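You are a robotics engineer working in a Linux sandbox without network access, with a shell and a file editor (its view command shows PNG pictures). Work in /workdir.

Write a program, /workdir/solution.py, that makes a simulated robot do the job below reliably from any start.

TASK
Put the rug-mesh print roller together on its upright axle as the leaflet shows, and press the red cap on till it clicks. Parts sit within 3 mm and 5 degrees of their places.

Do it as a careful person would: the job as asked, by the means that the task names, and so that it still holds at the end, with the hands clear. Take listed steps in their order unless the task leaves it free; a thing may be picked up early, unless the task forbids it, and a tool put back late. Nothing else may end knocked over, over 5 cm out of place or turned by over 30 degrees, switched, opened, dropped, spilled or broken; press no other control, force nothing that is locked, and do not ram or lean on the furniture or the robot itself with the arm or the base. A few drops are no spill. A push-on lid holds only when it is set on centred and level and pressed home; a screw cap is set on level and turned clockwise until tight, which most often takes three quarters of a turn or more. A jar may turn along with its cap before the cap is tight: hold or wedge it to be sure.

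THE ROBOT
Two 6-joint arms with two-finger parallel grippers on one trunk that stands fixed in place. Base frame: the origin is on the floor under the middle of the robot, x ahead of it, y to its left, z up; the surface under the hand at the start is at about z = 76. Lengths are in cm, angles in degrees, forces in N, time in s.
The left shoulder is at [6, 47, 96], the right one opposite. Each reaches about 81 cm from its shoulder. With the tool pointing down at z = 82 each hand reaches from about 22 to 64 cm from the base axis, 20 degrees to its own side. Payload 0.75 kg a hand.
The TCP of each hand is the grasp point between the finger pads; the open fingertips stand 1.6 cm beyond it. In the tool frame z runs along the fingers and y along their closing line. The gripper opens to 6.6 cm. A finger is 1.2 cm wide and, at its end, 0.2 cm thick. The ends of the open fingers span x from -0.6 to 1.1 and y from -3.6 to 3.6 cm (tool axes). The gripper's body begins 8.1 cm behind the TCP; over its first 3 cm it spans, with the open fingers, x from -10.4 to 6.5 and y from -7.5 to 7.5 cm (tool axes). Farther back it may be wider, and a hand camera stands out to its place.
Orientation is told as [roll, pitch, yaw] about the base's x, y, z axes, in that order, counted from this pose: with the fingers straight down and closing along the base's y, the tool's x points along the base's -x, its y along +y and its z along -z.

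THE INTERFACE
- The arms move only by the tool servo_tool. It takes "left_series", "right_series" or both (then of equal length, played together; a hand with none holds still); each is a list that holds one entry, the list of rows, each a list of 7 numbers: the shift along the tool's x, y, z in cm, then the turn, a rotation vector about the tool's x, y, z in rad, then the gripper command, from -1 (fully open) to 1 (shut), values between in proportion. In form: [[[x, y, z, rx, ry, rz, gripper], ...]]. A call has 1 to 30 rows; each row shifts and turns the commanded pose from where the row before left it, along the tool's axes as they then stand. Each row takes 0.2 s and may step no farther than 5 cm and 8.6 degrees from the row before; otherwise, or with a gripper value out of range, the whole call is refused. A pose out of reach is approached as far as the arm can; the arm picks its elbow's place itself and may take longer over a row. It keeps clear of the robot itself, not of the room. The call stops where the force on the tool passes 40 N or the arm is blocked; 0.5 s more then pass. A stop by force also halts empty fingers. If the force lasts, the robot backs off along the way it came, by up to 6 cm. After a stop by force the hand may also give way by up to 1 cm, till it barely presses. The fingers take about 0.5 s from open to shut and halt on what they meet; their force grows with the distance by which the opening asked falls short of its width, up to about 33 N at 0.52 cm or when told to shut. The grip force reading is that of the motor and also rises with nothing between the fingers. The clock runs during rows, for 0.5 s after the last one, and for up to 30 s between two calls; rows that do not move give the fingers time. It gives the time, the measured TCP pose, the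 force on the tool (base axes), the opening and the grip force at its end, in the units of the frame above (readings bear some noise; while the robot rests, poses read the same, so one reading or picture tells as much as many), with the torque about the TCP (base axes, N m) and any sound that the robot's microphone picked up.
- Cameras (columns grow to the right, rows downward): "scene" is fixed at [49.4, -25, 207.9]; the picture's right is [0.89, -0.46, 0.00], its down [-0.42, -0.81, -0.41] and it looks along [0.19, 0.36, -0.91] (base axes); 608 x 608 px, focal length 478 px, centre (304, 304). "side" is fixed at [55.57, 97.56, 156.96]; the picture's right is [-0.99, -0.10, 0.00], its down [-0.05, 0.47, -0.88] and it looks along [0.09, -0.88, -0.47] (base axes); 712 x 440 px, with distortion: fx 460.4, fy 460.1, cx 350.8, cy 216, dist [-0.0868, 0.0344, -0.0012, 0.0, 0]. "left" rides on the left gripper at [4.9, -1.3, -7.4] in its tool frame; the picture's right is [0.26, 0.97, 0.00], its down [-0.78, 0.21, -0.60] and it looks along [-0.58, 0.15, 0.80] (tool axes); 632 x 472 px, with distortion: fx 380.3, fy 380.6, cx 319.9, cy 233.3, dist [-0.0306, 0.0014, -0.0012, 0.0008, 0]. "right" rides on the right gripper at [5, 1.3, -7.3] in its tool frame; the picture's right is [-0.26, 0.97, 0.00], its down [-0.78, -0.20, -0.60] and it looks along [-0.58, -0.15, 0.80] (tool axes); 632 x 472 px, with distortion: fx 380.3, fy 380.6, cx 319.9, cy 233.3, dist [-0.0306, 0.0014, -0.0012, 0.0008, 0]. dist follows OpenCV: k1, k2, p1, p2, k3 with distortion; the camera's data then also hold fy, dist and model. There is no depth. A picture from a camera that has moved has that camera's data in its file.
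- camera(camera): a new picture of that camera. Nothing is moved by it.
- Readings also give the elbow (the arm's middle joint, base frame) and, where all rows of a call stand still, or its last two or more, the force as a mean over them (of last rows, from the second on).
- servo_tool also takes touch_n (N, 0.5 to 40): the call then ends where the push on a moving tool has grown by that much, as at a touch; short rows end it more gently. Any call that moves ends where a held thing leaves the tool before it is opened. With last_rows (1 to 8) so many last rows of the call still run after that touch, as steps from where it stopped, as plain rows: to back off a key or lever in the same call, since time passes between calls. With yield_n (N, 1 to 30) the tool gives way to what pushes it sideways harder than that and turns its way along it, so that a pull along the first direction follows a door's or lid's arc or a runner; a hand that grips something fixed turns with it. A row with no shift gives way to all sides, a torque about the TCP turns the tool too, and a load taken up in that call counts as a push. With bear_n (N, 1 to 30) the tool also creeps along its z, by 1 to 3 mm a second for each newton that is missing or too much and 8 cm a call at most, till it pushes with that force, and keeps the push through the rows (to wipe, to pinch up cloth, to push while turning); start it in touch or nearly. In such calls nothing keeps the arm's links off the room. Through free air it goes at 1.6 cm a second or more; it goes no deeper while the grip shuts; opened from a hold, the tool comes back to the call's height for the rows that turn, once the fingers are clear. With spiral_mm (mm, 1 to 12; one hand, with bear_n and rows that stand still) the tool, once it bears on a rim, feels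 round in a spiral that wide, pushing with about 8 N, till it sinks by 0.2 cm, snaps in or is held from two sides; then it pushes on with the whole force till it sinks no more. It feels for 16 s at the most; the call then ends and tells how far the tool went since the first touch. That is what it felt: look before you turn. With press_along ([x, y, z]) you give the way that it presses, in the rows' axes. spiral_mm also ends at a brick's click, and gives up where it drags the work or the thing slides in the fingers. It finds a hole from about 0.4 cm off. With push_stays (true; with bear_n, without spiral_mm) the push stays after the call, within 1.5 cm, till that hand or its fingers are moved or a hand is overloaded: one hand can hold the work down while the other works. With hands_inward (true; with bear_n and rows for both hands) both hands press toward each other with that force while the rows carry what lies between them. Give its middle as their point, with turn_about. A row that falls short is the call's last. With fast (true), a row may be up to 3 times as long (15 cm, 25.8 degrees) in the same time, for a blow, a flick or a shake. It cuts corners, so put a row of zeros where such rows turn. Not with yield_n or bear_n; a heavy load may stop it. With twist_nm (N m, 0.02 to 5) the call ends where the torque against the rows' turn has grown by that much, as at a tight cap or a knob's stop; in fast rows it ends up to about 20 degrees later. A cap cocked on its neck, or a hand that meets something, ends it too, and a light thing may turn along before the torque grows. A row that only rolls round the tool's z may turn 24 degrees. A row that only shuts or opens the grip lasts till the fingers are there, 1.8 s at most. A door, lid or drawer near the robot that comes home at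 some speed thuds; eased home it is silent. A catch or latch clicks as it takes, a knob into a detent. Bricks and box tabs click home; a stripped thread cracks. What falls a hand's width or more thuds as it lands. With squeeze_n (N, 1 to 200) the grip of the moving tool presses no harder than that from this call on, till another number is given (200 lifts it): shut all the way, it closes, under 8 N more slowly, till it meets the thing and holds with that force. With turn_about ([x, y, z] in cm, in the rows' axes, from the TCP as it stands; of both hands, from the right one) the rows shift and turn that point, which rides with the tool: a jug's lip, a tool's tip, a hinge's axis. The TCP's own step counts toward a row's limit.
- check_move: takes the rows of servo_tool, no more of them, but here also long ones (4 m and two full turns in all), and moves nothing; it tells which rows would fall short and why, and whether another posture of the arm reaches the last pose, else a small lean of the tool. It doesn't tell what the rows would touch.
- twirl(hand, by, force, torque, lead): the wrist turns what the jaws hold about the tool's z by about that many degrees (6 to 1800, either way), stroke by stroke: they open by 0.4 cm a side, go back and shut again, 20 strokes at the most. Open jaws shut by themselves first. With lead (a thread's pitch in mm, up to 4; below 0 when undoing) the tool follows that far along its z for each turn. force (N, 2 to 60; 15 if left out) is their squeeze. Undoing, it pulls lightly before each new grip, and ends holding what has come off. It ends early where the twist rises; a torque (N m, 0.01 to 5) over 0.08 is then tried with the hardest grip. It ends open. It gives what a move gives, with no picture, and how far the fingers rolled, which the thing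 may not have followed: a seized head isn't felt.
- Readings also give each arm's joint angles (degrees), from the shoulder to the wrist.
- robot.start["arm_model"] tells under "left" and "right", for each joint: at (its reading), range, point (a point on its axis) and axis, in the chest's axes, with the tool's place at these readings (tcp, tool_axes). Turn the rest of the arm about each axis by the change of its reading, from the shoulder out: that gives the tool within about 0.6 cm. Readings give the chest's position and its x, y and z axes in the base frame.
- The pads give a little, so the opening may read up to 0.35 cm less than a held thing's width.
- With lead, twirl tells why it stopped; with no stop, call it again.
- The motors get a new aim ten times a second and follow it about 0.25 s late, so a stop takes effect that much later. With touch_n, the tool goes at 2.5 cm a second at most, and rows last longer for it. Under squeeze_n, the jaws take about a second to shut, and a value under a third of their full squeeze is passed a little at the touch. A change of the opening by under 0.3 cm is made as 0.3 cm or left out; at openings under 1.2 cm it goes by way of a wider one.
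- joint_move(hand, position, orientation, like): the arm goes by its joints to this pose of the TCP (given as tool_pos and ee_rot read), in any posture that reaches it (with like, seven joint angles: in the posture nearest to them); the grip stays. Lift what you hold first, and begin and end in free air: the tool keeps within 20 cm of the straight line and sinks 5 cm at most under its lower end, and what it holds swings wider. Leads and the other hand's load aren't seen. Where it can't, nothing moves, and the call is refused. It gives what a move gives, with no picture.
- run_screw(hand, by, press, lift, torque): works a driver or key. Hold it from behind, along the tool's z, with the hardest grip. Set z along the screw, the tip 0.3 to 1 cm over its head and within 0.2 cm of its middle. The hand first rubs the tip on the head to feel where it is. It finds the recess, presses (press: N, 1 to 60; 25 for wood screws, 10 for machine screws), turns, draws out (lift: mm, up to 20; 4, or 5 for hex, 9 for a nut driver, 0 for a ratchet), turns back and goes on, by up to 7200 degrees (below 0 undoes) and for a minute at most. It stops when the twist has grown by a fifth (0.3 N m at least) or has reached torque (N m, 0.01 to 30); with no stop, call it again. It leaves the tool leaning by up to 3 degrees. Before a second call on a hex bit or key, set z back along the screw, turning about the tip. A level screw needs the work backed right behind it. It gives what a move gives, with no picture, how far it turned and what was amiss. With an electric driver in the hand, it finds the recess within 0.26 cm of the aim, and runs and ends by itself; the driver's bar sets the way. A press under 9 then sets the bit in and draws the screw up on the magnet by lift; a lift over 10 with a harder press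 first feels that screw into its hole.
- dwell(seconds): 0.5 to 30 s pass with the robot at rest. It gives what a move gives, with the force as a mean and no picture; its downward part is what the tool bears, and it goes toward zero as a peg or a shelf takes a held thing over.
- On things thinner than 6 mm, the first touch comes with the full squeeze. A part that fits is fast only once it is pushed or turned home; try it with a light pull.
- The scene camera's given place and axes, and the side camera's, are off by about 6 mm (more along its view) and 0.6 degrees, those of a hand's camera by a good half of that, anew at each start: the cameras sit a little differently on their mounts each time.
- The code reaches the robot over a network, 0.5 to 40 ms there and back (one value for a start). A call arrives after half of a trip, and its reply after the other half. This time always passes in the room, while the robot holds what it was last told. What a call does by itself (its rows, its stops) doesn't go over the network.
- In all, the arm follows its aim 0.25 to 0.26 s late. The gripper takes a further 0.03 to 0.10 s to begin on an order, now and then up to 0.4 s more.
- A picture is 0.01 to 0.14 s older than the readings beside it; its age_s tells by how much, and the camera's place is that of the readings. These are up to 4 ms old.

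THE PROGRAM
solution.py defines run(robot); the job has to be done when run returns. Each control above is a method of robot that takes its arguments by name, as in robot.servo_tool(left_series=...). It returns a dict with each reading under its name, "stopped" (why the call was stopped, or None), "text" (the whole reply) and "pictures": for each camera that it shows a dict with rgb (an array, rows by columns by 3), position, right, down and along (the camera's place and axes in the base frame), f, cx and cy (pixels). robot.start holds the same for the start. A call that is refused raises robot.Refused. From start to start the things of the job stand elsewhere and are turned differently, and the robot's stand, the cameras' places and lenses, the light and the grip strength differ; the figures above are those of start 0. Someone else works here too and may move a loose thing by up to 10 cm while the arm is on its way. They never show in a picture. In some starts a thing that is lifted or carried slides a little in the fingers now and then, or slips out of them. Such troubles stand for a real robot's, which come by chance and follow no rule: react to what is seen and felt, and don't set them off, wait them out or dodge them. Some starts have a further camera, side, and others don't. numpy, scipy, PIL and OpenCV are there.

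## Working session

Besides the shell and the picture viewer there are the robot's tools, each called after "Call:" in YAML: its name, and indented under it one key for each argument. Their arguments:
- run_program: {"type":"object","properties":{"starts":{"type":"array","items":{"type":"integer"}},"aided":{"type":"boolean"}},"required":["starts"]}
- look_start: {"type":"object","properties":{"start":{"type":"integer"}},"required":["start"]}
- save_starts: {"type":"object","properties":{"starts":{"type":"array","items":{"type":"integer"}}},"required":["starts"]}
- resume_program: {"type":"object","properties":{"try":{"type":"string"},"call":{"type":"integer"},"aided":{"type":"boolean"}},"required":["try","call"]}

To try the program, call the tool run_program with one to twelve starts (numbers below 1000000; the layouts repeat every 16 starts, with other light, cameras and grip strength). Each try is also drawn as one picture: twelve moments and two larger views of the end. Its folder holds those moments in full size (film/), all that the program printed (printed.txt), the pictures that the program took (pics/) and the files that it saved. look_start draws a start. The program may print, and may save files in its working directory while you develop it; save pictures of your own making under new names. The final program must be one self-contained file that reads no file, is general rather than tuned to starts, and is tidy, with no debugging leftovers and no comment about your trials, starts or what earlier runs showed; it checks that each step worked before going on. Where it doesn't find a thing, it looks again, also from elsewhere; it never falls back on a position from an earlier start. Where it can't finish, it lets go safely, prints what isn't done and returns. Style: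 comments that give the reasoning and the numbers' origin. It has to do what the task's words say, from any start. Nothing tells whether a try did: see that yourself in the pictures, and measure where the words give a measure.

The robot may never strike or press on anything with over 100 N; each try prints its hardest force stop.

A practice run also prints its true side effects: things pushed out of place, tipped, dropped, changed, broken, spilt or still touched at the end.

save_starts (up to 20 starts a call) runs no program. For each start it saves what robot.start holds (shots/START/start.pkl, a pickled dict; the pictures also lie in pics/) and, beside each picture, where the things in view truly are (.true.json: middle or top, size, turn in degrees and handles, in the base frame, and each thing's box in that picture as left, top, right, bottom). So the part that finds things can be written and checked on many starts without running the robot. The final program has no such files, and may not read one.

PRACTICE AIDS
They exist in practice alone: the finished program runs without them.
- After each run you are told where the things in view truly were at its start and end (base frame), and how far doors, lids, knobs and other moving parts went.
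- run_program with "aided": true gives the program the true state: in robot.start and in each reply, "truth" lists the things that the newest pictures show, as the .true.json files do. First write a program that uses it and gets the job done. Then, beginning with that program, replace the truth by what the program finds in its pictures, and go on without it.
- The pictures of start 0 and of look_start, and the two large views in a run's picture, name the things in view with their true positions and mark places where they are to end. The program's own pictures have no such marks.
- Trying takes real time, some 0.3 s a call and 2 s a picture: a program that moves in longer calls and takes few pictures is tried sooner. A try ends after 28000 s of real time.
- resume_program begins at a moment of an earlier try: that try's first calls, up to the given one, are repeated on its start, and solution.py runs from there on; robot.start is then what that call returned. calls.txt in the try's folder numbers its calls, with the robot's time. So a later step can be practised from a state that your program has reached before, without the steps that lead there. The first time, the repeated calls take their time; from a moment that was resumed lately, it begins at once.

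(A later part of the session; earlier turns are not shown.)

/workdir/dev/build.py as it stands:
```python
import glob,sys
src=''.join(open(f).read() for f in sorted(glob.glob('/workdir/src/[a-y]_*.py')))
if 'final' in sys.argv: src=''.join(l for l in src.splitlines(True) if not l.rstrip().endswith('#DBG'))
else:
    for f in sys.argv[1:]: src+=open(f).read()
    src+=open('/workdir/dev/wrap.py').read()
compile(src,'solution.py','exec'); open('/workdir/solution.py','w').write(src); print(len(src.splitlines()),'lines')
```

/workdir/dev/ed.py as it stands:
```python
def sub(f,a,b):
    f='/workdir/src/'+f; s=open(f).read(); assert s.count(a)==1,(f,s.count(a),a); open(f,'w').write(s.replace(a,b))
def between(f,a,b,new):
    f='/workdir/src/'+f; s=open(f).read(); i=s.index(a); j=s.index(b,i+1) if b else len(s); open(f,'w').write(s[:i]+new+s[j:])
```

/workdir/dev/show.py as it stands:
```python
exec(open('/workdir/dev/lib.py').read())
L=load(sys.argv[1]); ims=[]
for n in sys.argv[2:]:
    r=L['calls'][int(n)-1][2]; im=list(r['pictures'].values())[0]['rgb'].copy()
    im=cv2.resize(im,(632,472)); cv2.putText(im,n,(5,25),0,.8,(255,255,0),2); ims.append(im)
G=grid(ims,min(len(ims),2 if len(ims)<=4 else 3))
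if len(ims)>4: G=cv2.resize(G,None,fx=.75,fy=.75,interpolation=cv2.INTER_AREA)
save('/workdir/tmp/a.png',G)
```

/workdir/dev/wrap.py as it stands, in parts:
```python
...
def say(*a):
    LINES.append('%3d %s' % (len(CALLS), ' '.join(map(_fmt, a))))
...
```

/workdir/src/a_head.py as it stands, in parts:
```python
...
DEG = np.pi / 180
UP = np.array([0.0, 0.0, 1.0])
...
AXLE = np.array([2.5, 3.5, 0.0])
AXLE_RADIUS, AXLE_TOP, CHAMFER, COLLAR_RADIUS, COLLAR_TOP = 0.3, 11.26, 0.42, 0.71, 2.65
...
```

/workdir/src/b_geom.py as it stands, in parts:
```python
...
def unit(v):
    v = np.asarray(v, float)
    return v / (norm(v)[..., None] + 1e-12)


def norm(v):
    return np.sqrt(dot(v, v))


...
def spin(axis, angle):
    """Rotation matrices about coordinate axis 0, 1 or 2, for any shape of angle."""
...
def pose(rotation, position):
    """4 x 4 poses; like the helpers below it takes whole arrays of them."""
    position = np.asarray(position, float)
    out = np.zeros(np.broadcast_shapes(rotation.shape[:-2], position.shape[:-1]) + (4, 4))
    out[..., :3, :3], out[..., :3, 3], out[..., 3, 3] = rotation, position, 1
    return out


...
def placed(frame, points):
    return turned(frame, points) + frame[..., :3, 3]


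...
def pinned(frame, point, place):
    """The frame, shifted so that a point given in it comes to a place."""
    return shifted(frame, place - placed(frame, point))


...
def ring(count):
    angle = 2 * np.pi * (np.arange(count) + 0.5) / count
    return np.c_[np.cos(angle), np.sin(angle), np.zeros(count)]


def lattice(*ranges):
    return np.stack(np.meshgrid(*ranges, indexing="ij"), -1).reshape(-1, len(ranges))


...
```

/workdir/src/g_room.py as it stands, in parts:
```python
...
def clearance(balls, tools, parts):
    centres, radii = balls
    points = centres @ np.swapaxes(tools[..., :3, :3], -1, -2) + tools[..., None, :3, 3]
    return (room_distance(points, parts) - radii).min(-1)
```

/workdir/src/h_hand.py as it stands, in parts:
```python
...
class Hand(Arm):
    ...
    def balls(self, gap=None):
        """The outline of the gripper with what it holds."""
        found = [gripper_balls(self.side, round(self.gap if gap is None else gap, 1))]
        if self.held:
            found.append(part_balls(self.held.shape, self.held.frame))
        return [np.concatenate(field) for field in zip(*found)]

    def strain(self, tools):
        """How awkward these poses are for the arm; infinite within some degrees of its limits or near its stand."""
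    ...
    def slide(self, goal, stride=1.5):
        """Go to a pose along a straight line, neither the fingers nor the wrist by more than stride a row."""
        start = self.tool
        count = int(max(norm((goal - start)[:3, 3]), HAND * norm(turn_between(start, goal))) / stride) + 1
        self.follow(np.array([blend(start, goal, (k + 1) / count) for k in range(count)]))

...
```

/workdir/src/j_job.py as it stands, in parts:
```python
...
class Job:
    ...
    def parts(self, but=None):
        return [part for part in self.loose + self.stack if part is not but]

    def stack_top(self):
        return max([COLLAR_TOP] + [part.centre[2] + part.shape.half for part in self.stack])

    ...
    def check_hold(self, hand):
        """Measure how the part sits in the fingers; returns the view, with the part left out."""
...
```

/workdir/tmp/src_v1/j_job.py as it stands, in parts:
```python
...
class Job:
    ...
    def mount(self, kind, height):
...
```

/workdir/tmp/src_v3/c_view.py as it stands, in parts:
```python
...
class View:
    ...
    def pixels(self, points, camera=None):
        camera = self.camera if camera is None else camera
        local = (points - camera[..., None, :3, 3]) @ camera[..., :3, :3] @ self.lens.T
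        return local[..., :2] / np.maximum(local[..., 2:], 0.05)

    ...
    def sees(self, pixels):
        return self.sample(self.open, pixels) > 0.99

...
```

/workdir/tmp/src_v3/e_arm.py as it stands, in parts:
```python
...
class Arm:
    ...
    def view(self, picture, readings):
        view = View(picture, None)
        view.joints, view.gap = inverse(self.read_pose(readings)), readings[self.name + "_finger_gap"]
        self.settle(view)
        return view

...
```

Call:
run_program:
  starts: [2,3,7,12,13,14]

```text
start 2: the program ran to its end; ended at 460 s after 420 calls; force stops 0; side effects: none; picture: runs/012_start2/film.png
truly, at the start (base frame, cm): roller end disc middle [48.9, -5.8, 77.3], turned -84.0 degrees; wooden roller core middle [35.2, -13.0, 79.9], turned 128.0 degrees; mesh roller sleeve middle [48.4, 21.3, 79.4], turned 22.0 degrees; roller end disc middle [34.8, -5.8, 77.3], turned 87.0 degrees; red axle cap middle [32.6, 13.2, 77.6], turned 64.0 degrees; roller frame middle [44.0, -9.8, 82.0], turned -90.0 degrees; roller project board middle [41.5, -5.0, 79.5], turned -90.0 degrees; rug grip mesh middle [61.9, 22.6, 76.1], its own corners [[59.6, 25.9, 76.1], [58.5, 20.4, 76.1], [64.6, 19.2, 76.1], [65.7, 24.7, 76.1]], 100% lying open; sponge middle [59.5, 34.0, 77.4]
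truly, at the end (base frame, cm): roller end disc middle [44.0, -1.4, 79.1], turned -132.0 degrees; wooden roller core middle [43.9, -1.4, 82.5], turned 128.0 degrees; mesh roller sleeve middle [43.9, -1.4, 82.5], turned -52.0 degrees; roller end disc middle [43.9, -1.4, 85.9], turned 96.0 degrees; red axle cap middle [43.9, -1.4, 87.1], turned 41.0 degrees; roller frame middle [44.0, -9.7, 82.0], turned -90.0 degrees; sponge middle [59.5, 34.0, 77.4]; brayer roller middle [60.0, -41.5, 77.5], turned to 0.3 degrees (shut 0.0, open 360.0); roller project board middle [41.5, -5.0, 79.5], turned -90.0 degrees
truly, parts that move: brayer roller turns from 0 (shut) to 360 (open) degrees: 0.3 at the start, 0.3 to 0.3 on the way, 0.3 at the end; teal paint flip lid turns from 0 (shut) to 160 (open) degrees: -0 at the start, -0 to -0 on the way, -0 at the end; white paint flip lid turns from 0 (shut) to 160 (open) degrees: -0 at the start, -0 to -0 on the way, -0 at the end
The roller is together and its cap has clicked.
420 calls 420 pics 75 real 960.30 cpu 47.08

start 3: the program ran to its end; ended at 455 s after 417 calls; force stops 0; side effects: none; picture: runs/012_start3/film.png
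truly, at the start (base frame, cm): roller end disc middle [35.5, 15.2, 77.3], turned -90.0 degrees; wooden roller core middle [39.9, 4.2, 79.9], turned -61.0 degrees; mesh roller sleeve middle [36.8, -11.7, 79.9], turned -142.0 degrees; roller end disc middle [37.4, -3.8, 77.3], turned 65.0 degrees; red axle cap middle [34.1, -19.7, 77.6], turned 174.0 degrees; roller project board middle [41.5, -5.0, 79.5], turned -90.0 degrees; roller frame middle [44.0, -9.8, 82.0], turned -90.0 degrees; rug grip mesh middle [61.9, 22.6, 76.1], its own corners [[59.6, 25.9, 76.1], [58.5, 20.4, 76.1], [64.6, 19.2, 76.1], [65.7, 24.7, 76.1]], 100% lying open; sponge middle [59.5, 34.0, 77.4]
truly, at the end (base frame, cm): roller end disc middle [44.1, -1.4, 79.1], turned -113.0 degrees; wooden roller core middle [44.1, -1.4, 82.5], turned -67.0 degrees; mesh roller sleeve middle [44.1, -1.4, 82.5], turned -134.0 degrees; roller end disc middle [44.1, -1.4, 85.9], turned 66.0 degrees; red axle cap middle [44.2, -1.4, 87.1], turned -178.0 degrees; roller frame middle [44.0, -9.7, 82.0], turned -90.0 degrees; brayer roller middle [60.0, -41.5, 77.5], turned to 0.3 degrees (shut 0.0, open 360.0); sponge middle [59.5, 34.0, 77.4]; brayer middle [59.5, -48.1, 77.1], turned 86.0 degrees; roller project board middle [41.5, -5.0, 79.5], turned -90.0 degrees
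truly, parts that move: brayer roller turns from 0 (shut) to 360 (open) degrees: 0.3 at the start, 0.3 to 0.3 on the way, 0.3 at the end; white paint flip lid turns from 0 (shut) to 160 (open) degrees: -0 at the start, -0 to -0 on the way, -0 at the end; teal paint flip lid turns from 0 (shut) to 160 (open) degrees: -0 at the start, -0 to -0 on the way, -0 at the end
The roller is together and its cap has clicked.
417 calls 417 pics 73 real 880.47 cpu 42.79

start 7: the program ran to its end; ended at 737 s after 624 calls; force stops 0; side effects: none; picture: runs/012_start7/film.png
truly, at the start (base frame, cm): roller end disc middle [31.9, 3.1, 77.1], turned -54.0 degrees; wooden roller core middle [33.9, -6.3, 79.9], turned 104.0 degrees; mesh roller sleeve middle [55.6, -10.1, 78.0], turned 91.0 degrees; roller end disc middle [35.9, 9.2, 77.3], turned 94.0 degrees; red axle cap middle [42.4, -17.1, 77.6], turned -83.0 degrees; roller frame middle [44.0, -4.8, 82.0], turned -90.0 degrees; roller project board middle [41.5, 0.0, 79.5], turned -90.0 degrees; brayer roller middle [60.0, -36.5, 77.5], turned to 0.3 degrees (shut 0.0, open 360.0); brayer middle [59.5, -43.1, 77.1], turned 86.0 degrees; rug grip mesh middle [61.9, 27.6, 76.1], its own corners [[59.6, 30.9, 76.1], [58.5, 25.4, 76.1], [64.6, 24.2, 76.1], [65.7, 29.7, 76.1]], 100% lying open; gear stamp middle [71.5, -35.5, 77.3], turned -86.0 degrees
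truly, at the end (base frame, cm): roller end disc middle [44.1, 3.5, 85.9], turned 37.0 degrees; wooden roller core middle [44.1, 3.5, 82.5], turned 111.0 degrees; mesh roller sleeve middle [44.2, 3.4, 82.5], turned 161.0 degrees; roller end disc middle [44.0, 3.5, 79.1], turned 90.0 degrees; red axle cap middle [44.1, 3.5, 87.1], turned -90.0 degrees; roller frame middle [44.0, -4.8, 82.0], turned -90.0 degrees; sponge middle [59.5, 39.0, 77.4]; brayer roller middle [60.0, -36.5, 77.5], turned to 0.3 degrees (shut 0.0, open 360.0); brayer middle [59.5, -43.1, 77.1], turned 86.0 degrees
truly, parts that move: brayer roller turns from 0 (shut) to 360 (open) degrees: 0.3 at the start, 0.3 to 0.3 on the way, 0.3 at the end; teal paint flip lid turns from 0 (shut) to 160 (open) degrees: -0 at the start, -0 to -0 on the way, -0 at the end; white paint flip lid turns from 0 (shut) to 160 (open) degrees: -0 at the start, -0 to -0 on the way, -0 at the end
Trying again: the core is not where it was
Trying again: the sleeve is not where it was
The roller is together and its cap has clicked.
624 calls 624 pics 121 real 1314.30 cpu 99.15

start 12: the program ran to its end; ended at 498 s after 441 calls; force stops 0; side effects: none; picture: runs/012_start12/film.png
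truly, at the start (base frame, cm): roller end disc middle [35.6, 17.0, 76.9], turned -24.0 degrees; wooden roller core middle [54.3, 14.5, 79.9], turned -94.0 degrees; mesh roller sleeve middle [38.7, 7.5, 79.9], turned 74.0 degrees; roller end disc middle [38.5, -15.4, 76.9], turned -60.0 degrees; red axle cap middle [35.9, 1.0, 76.7], turned 77.0 degrees; roller frame middle [49.0, 5.2, 82.0], turned -90.0 degrees; roller project board middle [46.5, 10.0, 79.5], turned -90.0 degrees
truly, at the end (base frame, cm): roller end disc middle [48.9, 13.5, 79.1], turned 86.0 degrees; wooden roller core middle [48.9, 13.5, 82.5], turned -113.0 degrees; mesh roller sleeve middle [48.9, 13.5, 82.5], turned 82.0 degrees; roller end disc middle [48.9, 13.5, 85.9], turned 65.0 degrees; red axle cap middle [48.8, 13.5, 87.1], turned 61.0 degrees; roller project board middle [46.5, 10.0, 79.5], turned -90.0 degrees
truly, parts that move: brayer roller turns from 0 (shut) to 360 (open) degrees: 0.3 at the start, 0.3 to 0.3 on the way, 0.3 at the end; white paint flip lid turns from 0 (shut) to 160 (open) degrees: -0 at the start, -0 to -0 on the way, -0 at the end; teal paint flip lid turns from 0 (shut) to 160 (open) degrees: -0 at the start, -0 to -0 on the way, -0 at the end
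The roller is together and its cap has clicked.
441 calls 441 pics 78 real 939.42 cpu 44.85

start 13: the program ran to its end; ended at 494 s after 423 calls; force stops 0; side effects: none; picture: runs/012_start13/film.png
truly, at the start (base frame, cm): roller end disc middle [38.4, -20.3, 77.3], turned 86.0 degrees; wooden roller core middle [51.7, 9.2, 77.7], turned 85.0 degrees; mesh roller sleeve middle [43.6, -7.4, 79.9], turned 179.0 degrees; roller end disc middle [29.8, 0.2, 77.3], turned 177.0 degrees; red axle cap middle [43.9, 3.9, 77.6], turned -68.0 degrees; roller frame middle [39.0, -4.8, 82.0], turned -90.0 degrees; roller project board middle [36.5, 0.0, 79.5], turned -90.0 degrees; brayer roller middle [55.0, -36.5, 77.5], turned to 0.3 degrees (shut 0.0, open 360.0)
truly, at the end (base frame, cm): roller end disc middle [39.0, 3.5, 79.1], turned 100.0 degrees; wooden roller core middle [39.0, 3.4, 82.5], turned -143.0 degrees; mesh roller sleeve middle [39.0, 3.5, 82.5], turned -143.0 degrees; roller end disc middle [39.0, 3.4, 85.9], turned -169.0 degrees; red axle cap middle [39.0, 3.5, 87.1], turned 0.0 degrees; sponge middle [54.5, 39.0, 77.4]; brayer roller middle [55.0, -36.5, 77.5], turned to 0.3 degrees (shut 0.0, open 360.0); brayer middle [54.5, -43.1, 77.1], turned 86.0 degrees; roller frame middle [39.0, -4.9, 82.0], turned -90.0 degrees; rug grip mesh middle [56.9, 27.6, 76.1], its own corners [[54.6, 30.9, 76.1], [53.5, 25.4, 76.1], [59.6, 24.2, 76.1], [60.7, 29.7, 76.1]], 100% lying open
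truly, parts that move: brayer roller turns from 0 (shut) to 360 (open) degrees: 0.3 at the start, 0.3 to 0.3 on the way, 0.3 at the end; sepia ink pad lid turns from 0 (shut) to 170 (open) degrees: -0 at the start, -0 to -0 on the way, -0 at the end; white paint flip lid turns from 0 (shut) to 160 (open) degrees: -0 at the start, -0 to -0 on the way, -0 at the end; teal paint flip lid turns from 0 (shut) to 160 (open) degrees: -0 at the start, -0 to -0 on the way, -0 at the end
The roller is together and its cap has clicked.
423 calls 423 pics 74 real 997.68 cpu 50.54

start 14: the program ran to its end; ended at 521 s after 454 calls; force stops 0; side effects: none; picture: runs/012_start14/film.png
truly, at the start (base frame, cm): roller end disc middle [30.8, 15.2, 76.9], turned -36.0 degrees; wooden roller core middle [39.8, -13.3, 79.9], turned -177.0 degrees; mesh roller sleeve middle [48.7, 17.7, 79.9], turned 121.0 degrees; roller end disc middle [38.2, -2.2, 77.3], turned 161.0 degrees; red axle cap middle [31.1, -9.6, 76.8], turned 94.0 degrees; roller frame middle [44.0, -9.8, 82.0], turned -90.0 degrees; roller project board middle [41.5, -5.0, 79.5], turned -90.0 degrees; rug grip mesh middle [61.9, 22.6, 76.1], its own corners [[59.6, 25.9, 76.1], [58.5, 20.5, 76.1], [64.6, 19.2, 76.1], [65.7, 24.7, 76.1]], 100% lying open; sponge middle [59.5, 34.0, 77.4]
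truly, at the end (base frame, cm): roller end disc middle [44.0, -1.5, 79.1], turned 79.0 degrees; wooden roller core middle [43.9, -1.5, 82.5], turned -148.0 degrees; mesh roller sleeve middle [43.9, -1.5, 82.5], turned 105.0 degrees; roller end disc middle [43.8, -1.5, 85.9], turned 161.0 degrees; red axle cap middle [43.8, -1.5, 87.1], turned -160.0 degrees; roller frame middle [44.0, -9.8, 82.0], turned -89.0 degrees; sponge middle [59.5, 34.0, 77.4]; brayer roller middle [60.0, -41.5, 77.5], turned to 0.3 degrees (shut 0.0, open 360.0); brayer middle [59.5, -48.1, 77.1], turned 86.0 degrees; roller project board middle [41.5, -5.0, 79.5], turned -90.0 degrees
truly, parts that move: brayer roller turns from 0 (shut) to 360 (open) degrees: 0.3 at the start, 0.3 to 0.3 on the way, 0.3 at the end; white paint flip lid turns from 0 (shut) to 160 (open) degrees: -0 at the start, -0 to -0 on the way, -0 at the end
The roller is together and its cap has clicked.
454 calls 454 pics 77 real 1019.56 cpu 53.14
```

```bash
cd /workdir && cp -r src tmp/src_v4 && grep -v "^ *[0-9]* hold\|poised" runs/012_start7/notes.txt | cut -c1-175; for s in 2 3 12 13 14; do echo == $s; grep "mouth\|sunk\|hooked\|seated\|press\|tip" runs/012_start$s/notes.txt | sed 's/cal \(left\|right\) \[.*\] tip/tip/' | cut -c1-110; done
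```

```text
  5 board [41.16 0.20 76.00] 0.95
 20 cal left [0.98 0.98 0.92 0.88 0.95 0.92]
 29 cal left [0.98 0.98 0.92 0.88 0.95 0.91 0.91 0.96 0.88] tip [2.56 3.50 11.28] 0.84
 45 cal right [0.98 0.95 0.94 0.88 0.97 0.78]
 54 cal right [0.98 0.95 0.94 0.87 0.97 0.77 0.88 0.96 0.97] tip [2.50 3.46 11.25] 0.84
 54 stock (disc [-5.60 9.17 1.29] [0.01 0.03 1.00] 0.90) (disc [-9.61 3.06 1.09] [-0.36 0.01 0.93] 0.90) (core [-7.60 -6.32 3.91] [-0.00 0.00 1.00] 0.90) (cap [0.92 -17.14 1.6
 60 inspect right disc [-5.60 9.17 1.27] [0.01 0.02 1.00] (0.89 0.89 0.89)
 60 grasp disc right 2.16 5.30 [0.00 0.00 1.00] True
 66 pregrasp [-0.01 -0.04 0.04] 0.79
 70 at grip [-0.01 0.06 0.03] [0.14 0.57 0.10]
 71 gap 3.81 31.50
 79 hover 0.43 0.00 [-0.17 0.11] [0.00 0.00 0.00]
 85 mouth [2.51 3.44 11.28] 0.78
103 sunk [-0.04 -0.00 0.74] (-6.60 -7.60 1.00)
117 lowered [-0.05 0.05 0.02] (-0.20 1.40 4.50)
126 inspect right disc [2.46 3.65 3.03] [-0.00 -0.00 1.00] (0.79 0.80 0.80)
126 seated? disc [-0.04 0.15 -0.02] [-0.12 -0.04]
133 inspect left core [-7.61 -6.30 3.90] [0.00 0.00 1.00] (0.88 0.88 0.88)
133 grasp core left 0.24 4.80 [0.00 0.00 1.00] True
138 pregrasp [0.02 0.00 0.03] 0.76
146 at grip [-0.05 0.04 -0.04] [-0.18 0.54 -0.25]
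147 gap 3.29 31.20
155 hover 0.06 0.00 [-0.54 0.52] [0.00 0.00 0.00]
161 mouth [2.38 3.63 11.26] 0.70
180 sunk [-0.07 -0.01 0.88] (-7.60 8.00 0.20)
194 lowered [0.04 -0.03 0.15] (1.90 -0.50 -0.50)
203 inspect left core [2.44 3.53 6.54] [-0.01 0.00 1.00] (0.82 0.82 0.81)
203 seated? core [-0.06 0.03 0.09] [-0.39 0.06]
210 inspect right sleeve [14.13 -10.09 2.08] [-1.00 -0.02 -0.01] (0.67 0.70 0.71)
210 grasp sleeve right 12.35 5.44 [0.00 0.00 1.00] False
217 pregrasp [0.02 -0.04 -0.01] 0.65
223 at grip [0.01 0.01 -0.01] [0.31 -0.13 0.76]
224 gap 4.00 13.80
229 set down [-6.00 -9.00 2.92] [0.26 -0.97 -0.00] 0.98
247 inspect right sleeve [-6.20 -8.86 2.97] [-0.26 0.97 -0.02] (0.68 0.68 0.69)
247 grasp sleeve right 5.45 5.44 [0.00 0.00 1.00] True
252 pregrasp [0.02 -0.03 0.02] 0.64
258 at grip [-0.02 -0.01 -0.13] [-0.05 0.47 0.17]
259 gap 4.06 15.10
267 hover 1.09 0.00 [-0.33 -0.10] [0.00 0.00 0.00]
273 mouth [2.44 3.53 9.45] 0.00
273 TROUBLE the core is not where it was
276 set down [0.00 10.50 3.85] [-0.00 -0.00 1.00] 2.15
289 board [41.16 0.20 76.00] 0.96
304 cal left [0.98 0.99 0.82 0.94 0.86 0.65]
313 cal left [0.98 0.98 0.83 0.95 0.85 0.64 0.97 0.83 0.71] tip [2.45 3.52 11.28] 0.81
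330 cal right [0.98 0.93 0.99 0.94 0.89 0.72]
339 cal right [0.98 0.93 0.98 0.94 0.88 0.71 0.75 0.96 0.83] tip [2.38 3.51 11.26] 0.83
339 stock (cap [0.93 -17.12 1.63] [-0.01 -0.00 1.00] 0.90) (disc [-9.60 3.10 1.10] [-0.36 0.00 0.93] 0.87) (sleeve [0.13 10.46 3.89] [-0.00 0.00 1.00] 0.74)
346 inspect left sleeve [0.19 10.40 3.91] [-0.00 0.00 1.00] (0.71 0.71 0.71)
346 grasp sleeve left 0.14 5.44 [0.00 0.00 1.00] True
351 pregrasp [-0.07 -0.07 -0.07] 0.03
351 TROUBLE the sleeve is not where it was
356 board [41.16 0.20 76.00] 0.96
372 cal left [0.98 0.93 0.96 0.93 0.92 0.77]
381 cal left [0.98 0.93 0.96 0.93 0.91 0.74 0.91 0.81 0.74] tip [2.43 3.49 11.28] 0.74
397 cal right [0.98 0.99 0.93 0.94 0.79 0.70]
406 cal right [0.98 0.99 0.93 0.94 0.80 0.69 0.78 0.94 0.79] tip [2.39 3.48 11.27] 0.81
406 stock (disc [-9.62 3.09 1.10] [-0.36 0.01 0.93] 0.88) (cap [0.91 -17.12 1.63] [-0.00 -0.00 1.00] 0.87) (sleeve [1.51 17.16 3.93] [-0.00 -0.00 1.00] 0.70)
413 inspect left sleeve [1.53 17.14 3.95] [-0.00 0.00 1.00] (0.72 0.72 0.72)
413 grasp sleeve left 0.31 5.44 [0.00 0.00 1.00] True
418 pregrasp [0.03 -0.00 -0.05] 0.74
426 at grip [-0.04 0.08 -0.01] [-0.31 0.19 -0.43]
427 gap 4.00 14.10
435 hover 0.15 0.00 [-0.25 -0.12] [0.00 0.00 0.00]
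441 mouth [2.40 3.53 9.47] 0.78
463 hooked [0.08 -0.11 -0.70] [-0.71 0.70 0.00] (-1.30 0.00 4.00)
469 sunk [-0.09 0.05 1.56] (3.50 -4.90 1.50)
480 lowered [0.16 -0.13 0.42] (-7.80 8.00 5.80)
490 inspect left sleeve [2.62 3.40 6.54] [-0.01 0.00 1.00] (0.80 0.80 0.80 0.58)
490 seated? sleeve [0.12 -0.10 0.14] [-0.65 0.07]
496 inspect left disc [-9.60 3.08 1.16] [-0.35 -0.01 0.94] (0.84 0.85 0.87)
496 grasp disc left 1.16 5.30 [0.00 0.00 1.00] True
501 pregrasp [0.02 -0.05 -0.01] 0.78
505 at grip [-0.01 0.07 0.01] [0.72 0.48 -0.39]
506 gap 3.78 31.00
514 hover 0.02 0.00 [-0.63 -0.07] [0.00 0.00 0.00]
520 mouth [2.44 3.45 11.28] 0.75
540 sunk [-0.00 0.03 0.66] (-6.80 9.80 0.30)
547 lowered [0.06 -0.01 0.07] (-7.40 8.00 1.20)
556 inspect left disc [2.53 3.52 9.91] [-0.00 0.00 1.00] (0.81 0.81 0.81)
556 seated? disc [0.03 0.02 0.06] [-0.01 0.02]
563 inspect right cap [0.91 -17.14 1.64] [-0.01 -0.01 1.00] (0.88 0.88 0.88 0.71 0.67 0.55 0.55 0.53)
563 grasp cap right 2.50 3.10 [0.00 0.00 1.00] True
568 pregrasp [-0.02 -0.05 0.06] 0.79
573 at grip [-0.02 -0.07 -0.09] [0.00 0.78 0.50]
574 gap 1.58 31.20
582 hover 1.40 0.00 [-0.21 -0.02] [0.00 0.00 0.00]
588 mouth [2.51 3.45 11.27] 0.70
607 sunk [-0.00 0.07 0.64] (5.10 7.30 3.60)
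609 press 5 [-0.01 -0.03 -0.01] (2.80 3.00 3.00) None
610 press 10 [-0.06 -0.05 -0.03] (-2.80 -3.90 6.70) None
611 press 15 [-0.08 -0.05 -0.16] (2.90 3.90 11.90) snap
621 inspect right cap [2.57 3.51 11.06] [0.00 -0.00 1.00] (0.76 0.76 0.77)
621 seated? cap [0.07 0.01 0.01] [0.01 -0.00]
624 calls 624 pics 121 real 1314.30 cpu 99.15
== 2
 29 tip [2.50 3.45 11.28] 0.87
 54 tip [2.48 3.48 11.29] 0.89
 84 mouth [2.45 3.46 11.32] 0.77
103 sunk [-0.03 -0.01 0.99] (-10.00 -9.40 0.20)
125 seated? disc [0.01 0.04 0.11] [0.11 0.07]
164 mouth [2.50 3.48 11.26] 0.76
183 sunk [0.04 0.01 0.84] (-2.30 -3.40 0.40)
206 seated? core [-0.19 0.06 0.10] [-0.69 0.08]
241 mouth [2.29 3.56 9.47] 0.70
263 hooked [0.14 -0.07 -0.78] [-0.61 0.79 0.00] (-7.50 9.50 2.70)
268 sunk [-0.12 0.08 1.63] (-11.00 12.40 -1.70)
289 seated? sleeve [0.03 -0.02 0.09] [0.63 -0.02]
321 mouth [2.65 3.42 11.29] 0.76
340 sunk [-0.04 -0.01 0.73] (-5.30 6.80 2.30)
352 seated? disc [0.11 -0.06 0.00] [0.02 0.05]
384 mouth [2.61 3.50 11.26] 0.73
403 sunk [-0.03 -0.05 0.70] (-4.60 -6.20 1.60)
405 press 5 [0.02 -0.00 -0.03] (-0.80 -2.40 2.80) None
406 press 10 [-0.11 0.05 -0.05] (2.50 4.30 8.90) None
407 press 15 [-0.16 -0.02 -0.12] (-4.40 -4.70 11.30) snap
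417 seated? cap [-0.18 0.04 0.08] [-0.03 0.00]
== 3
 29 tip [2.49 3.47 11.26] 0.82
 54 tip [2.54 3.45 11.28] 0.87
 85 mouth [2.47 3.42 11.29] 0.74
104 sunk [-0.04 -0.01 1.08] (-8.90 12.60 -0.30)
126 seated? disc [0.04 -0.05 0.06] [0.16 0.01]
159 mouth [2.71 3.43 11.28] 0.76
178 sunk [-0.02 -0.01 0.99] (-5.40 -6.70 0.40)
199 seated? core [-0.03 -0.00 0.06] [-0.39 0.10]
233 mouth [2.44 3.50 9.46] 0.74
254 hooked [0.30 0.19 -0.50] [-0.61 -0.79 0.00] (3.70 2.60 2.40)
260 sunk [-0.08 -0.21 1.43] (2.00 0.90 4.40)
278 seated? sleeve [0.08 -0.02 0.14] [0.02 0.08]
311 mouth [2.68 3.52 11.28] 0.57
331 sunk [-0.15 -0.00 0.58] (-0.10 1.70 3.30)
347 seated? disc [0.10 0.04 -0.00] [0.00 0.05]
381 mouth [2.66 3.54 11.27] 0.71
400 sunk [0.14 0.04 0.64] (-7.70 -12.40 -0.20)
402 press 5 [-0.01 -0.02 -0.01] (-3.40 -3.70 2.00) None
403 press 10 [-0.03 -0.03 -0.03] (-7.90 -11.00 5.70) None
404 press 15 [-0.05 0.03 -0.14] (-6.20 -6.80 9.60) snap
414 seated? cap [0.17 0.04 0.06] [0.01 -0.02]
== 12
 29 tip [2.54 3.54 11.28] 0.87
 54 tip [2.46 3.48 11.29] 0.85
118 mouth [2.68 3.50 11.26] 0.74
134 sunk [0.08 -0.03 0.66] (-5.90 3.80 1.40)
157 seated? disc [-0.05 -0.02 0.06] [-0.14 0.02]
190 mouth [2.22 3.47 11.26] 0.74
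209 sunk [0.03 -0.01 0.99] (-10.30 7.10 -1.40)
229 seated? core [-0.04 -0.05 0.05] [-0.29 0.11]
261 mouth [2.45 3.47 9.47] 0.73
283 hooked [-0.03 0.02 -0.57] [0.79 -0.61 0.00] (8.10 -5.40 4.10)
287 sunk [-0.08 0.01 1.66] (7.00 -4.20 0.80)
305 seated? sleeve [0.06 -0.08 0.09] [0.03 0.03]
335 mouth [2.51 3.49 11.28] 0.75
353 sunk [-0.03 0.03 0.76] (2.30 -1.70 2.20)
367 seated? disc [0.04 -0.08 0.02] [0.02 0.05]
398 mouth [2.53 3.48 11.27] 0.73
424 sunk [-0.09 0.04 0.77] (3.00 -3.40 3.20)
426 press 5 [-0.08 -0.01 -0.02] (-2.00 1.20 3.60) None
427 press 10 [-0.08 0.00 -0.07] (0.40 0.10 7.50) None
428 press 15 [-0.07 0.00 -0.16] (-4.40 2.20 12.30) snap
438 seated? cap [-0.19 0.06 0.04] [-0.02 0.00]
== 13
 29 tip [2.55 3.48 11.27] 0.83
 54 tip [2.53 3.48 11.25] 0.86
 84 mouth [2.54 3.47 11.26] 0.83
102 sunk [0.12 0.01 0.86] (-7.30 -11.60 0.70)
124 seated? disc [-0.05 0.02 0.01] [-0.04 0.03]
160 mouth [2.26 3.43 11.27] 0.52
178 sunk [-0.03 0.03 0.70] (2.40 -8.50 -0.80)
201 seated? core [0.11 0.03 0.06] [0.37 0.02]
238 mouth [2.65 3.52 9.45] 0.68
260 hooked [0.07 0.14 -0.62] [-0.60 -0.80 0.00] (-3.90 -8.50 3.00)
266 sunk [-0.04 -0.00 1.55] (-1.10 -1.70 2.90)
284 seated? sleeve [0.04 0.04 0.05] [0.38 0.04]
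316 mouth [2.55 3.60 11.28] 0.77
336 sunk [-0.06 0.07 0.74] (0.80 -1.50 3.50)
350 seated? disc [0.14 -0.08 -0.01] [0.06 0.02]
381 mouth [2.62 3.46 11.29] 0.72
407 sunk [-0.08 -0.01 0.74] (-4.80 6.00 3.90)
409 press 5 [-0.03 -0.01 -0.03] (2.30 -3.50 4.70) None
410 press 10 [-0.12 0.08 -0.17] (-2.20 2.10 8.20) snap
420 seated? cap [0.05 -0.06 -0.01] [-0.01 0.02]
== 14
 29 tip [2.47 3.55 11.28] 0.87
 54 tip [2.48 3.45 11.26] 0.85
 86 mouth [2.51 3.54 11.26] 0.80
104 sunk [0.01 -0.00 0.79] (-7.80 9.00 0.40)
127 seated? disc [0.09 0.02 0.04] [0.28 -0.14]
163 mouth [2.74 3.36 11.28] 0.70
182 sunk [-0.08 -0.11 0.64] (2.80 1.90 2.90)
208 seated? core [-0.02 0.02 0.08] [0.00 -0.04]
241 mouth [2.53 3.61 9.45] 0.79
262 hooked [0.29 0.01 -0.52] [-0.61 0.79 0.00] (-2.20 4.90 4.40)
268 sunk [-0.08 0.04 1.54] (3.40 -4.10 2.10)
287 seated? sleeve [0.04 0.03 0.15] [-0.06 0.02]
320 mouth [2.54 3.40 11.25] 0.74
339 sunk [-0.05 -0.07 0.60] (0.20 0.50 3.00)
353 seated? disc [-0.00 0.07 0.05] [-0.01 0.07]
420 mouth [2.51 3.50 11.29] 0.70
437 sunk [-0.02 -0.01 0.76] (0.60 2.20 2.60)
439 press 5 [-0.10 -0.02 -0.02] (-1.50 -1.80 4.90) None
440 press 10 [-0.10 -0.02 -0.13] (1.70 4.00 8.80) snap
451 seated? cap [-0.26 -0.04 0.02] [-0.03 -0.01]
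```

View /workdir/runs/012_start7/film.png

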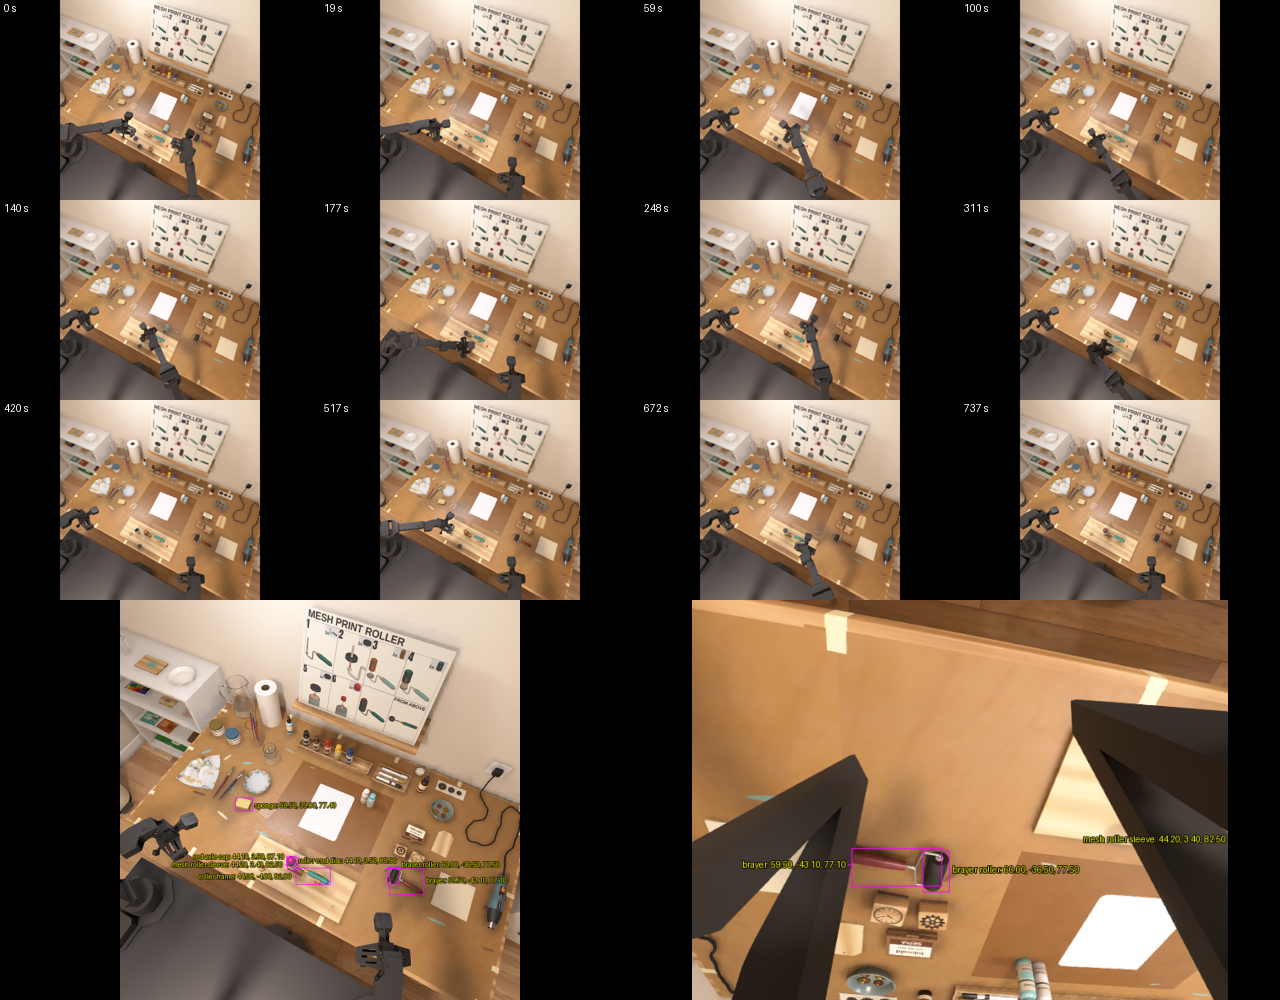

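```bash
cd /workdir && grep "hold" runs/012_start7/notes.txt | sed -n 17,32p | cut -c1-170; python dev/show.py 012_start7 267 270 273 438
```

```text
273 hold sleeve [0.64 -0.01 1.78] moved [-0.00 -0.00 0.01] 42.82 -0.50 0.54 (0.55) 4.06
432 hold sleeve [0.42 0.02 2.54] moved [0.27 0.02 0.50] 20.01 0.02 0.32 (0.40 0.65) 4.00
435 hold sleeve [0.42 0.02 2.52] moved [0.00 0.00 -0.01] 19.83 -0.14 0.72 (0.73) 4.00
438 hold sleeve [0.42 0.02 2.53] moved [-0.00 -0.00 0.00] 19.87 -0.19 0.73 (0.73) 4.00
441 hold sleeve [0.42 0.02 2.52] moved [0.00 0.00 -0.01] 19.91 -0.15 0.70 (0.71) 4.00
449 hold sleeve [0.43 0.03 2.51] moved [0.01 0.00 -0.01] 19.98 -0.15 0.70 (0.70) 4.00
463 hold sleeve [0.43 0.03 2.52] moved [0.00 0.00 0.00] 20.02 -0.21 0.73 (0.72) 4.00
469 hold sleeve [0.42 0.03 2.53] moved [-0.01 -0.00 0.01] 19.88 -0.09 0.70 (0.70) 4.00
511 hold disc [0.09 0.00 1.34] moved [-0.03 0.00 -0.10] 22.69 -0.86 0.55 (0.63) 3.78
514 hold disc [0.04 0.01 1.38] moved [-0.05 0.01 0.05] 21.98 -1.51 0.67 (0.71) 3.75
517 hold disc [0.04 0.02 1.40] moved [-0.00 0.00 0.01] 21.83 -1.99 0.73 (0.74) 3.75
520 hold disc [0.03 0.02 1.41] moved [-0.00 0.00 0.01] 21.75 -2.36 0.75 (0.75) 3.75
526 hold disc [0.03 0.02 1.42] moved [-0.00 0.00 0.01] 21.47 -2.63 0.74 (0.74) 3.75
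540 hold disc [0.03 0.02 1.42] moved [0.00 0.00 -0.00] 21.45 -2.65 0.64 (0.55) 3.75
579 hold cap [0.13 -0.01 1.40] moved [-0.09 -0.01 0.02] 21.69 0.01 0.66 (0.71) 1.58
582 hold cap [0.15 -0.01 1.39] moved [0.02 -0.00 -0.01] 21.69 0.01 0.74 (0.74) 1.58
```

View /workdir/tmp/a.png

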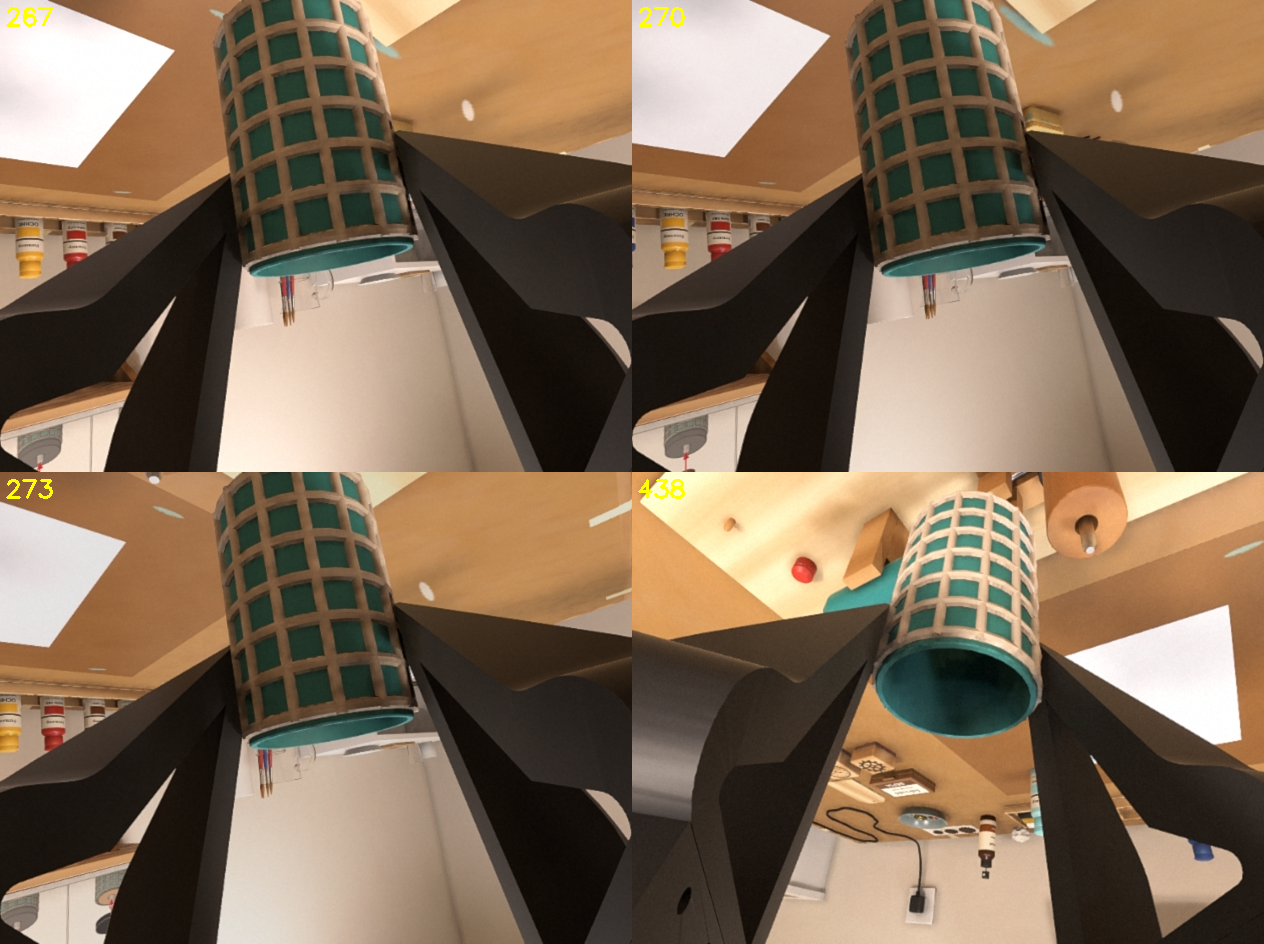

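```bash
cd /workdir && cat > tmp/e3.py <<'EOF'
exec(open('/workdir/dev/ed.py').read())
between('j_job.py','        sleeve, above, views = hand.held.kind','        if sleeve:\n            core =','''        sleeve, foot, above, views = hand.held.kind == "sleeve", hand.held.foot, hand.tool, []
        target = AXLE + (self.stack_top() * UP + 1.9 * ring(12) if sleeve else AXLE_TOP * UP + 0.8 * ring(12))
        left = unit(above[:3, 1] * [1, 1, 0])
        for side in (-1, 1):
            # Ahead, aside and up in cm, and a downward tilt of the camera in degrees.
            moves = lattice(np.arange(-2, 3.1), side * np.arange(1.5, 5.1, 0.7), [0, 1.5], [0, 10, 20, 35])
            places = placed(above, foot) + moves[:, :3] @ [np.cross(left, UP), left, UP]
            tools = pinned(above @ pose(spin(1, moves[:, 3] * DEG), np.zeros(3)), foot, places)
            shown = view.sees(view.pixels(target, tools @ hand.mount())).mean(1)
            cramped = clearance(hand.balls(), tools, self.parts()) < 0.8
            cost = norm(moves * [0.02, 0.02, 0.02, 0.008]) + 0.005 * hand.strain(tools) + 2 * cramped - shown
            hand.slide(tools[cost.argmin()])
            say('sight', moves[cost.argmin()], shown[cost.argmin()])  #DBG
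            views.append(self.check_hold(hand))
''')
EOF
python tmp/e3.py && python dev/build.py
```

```text
1759 lines
```

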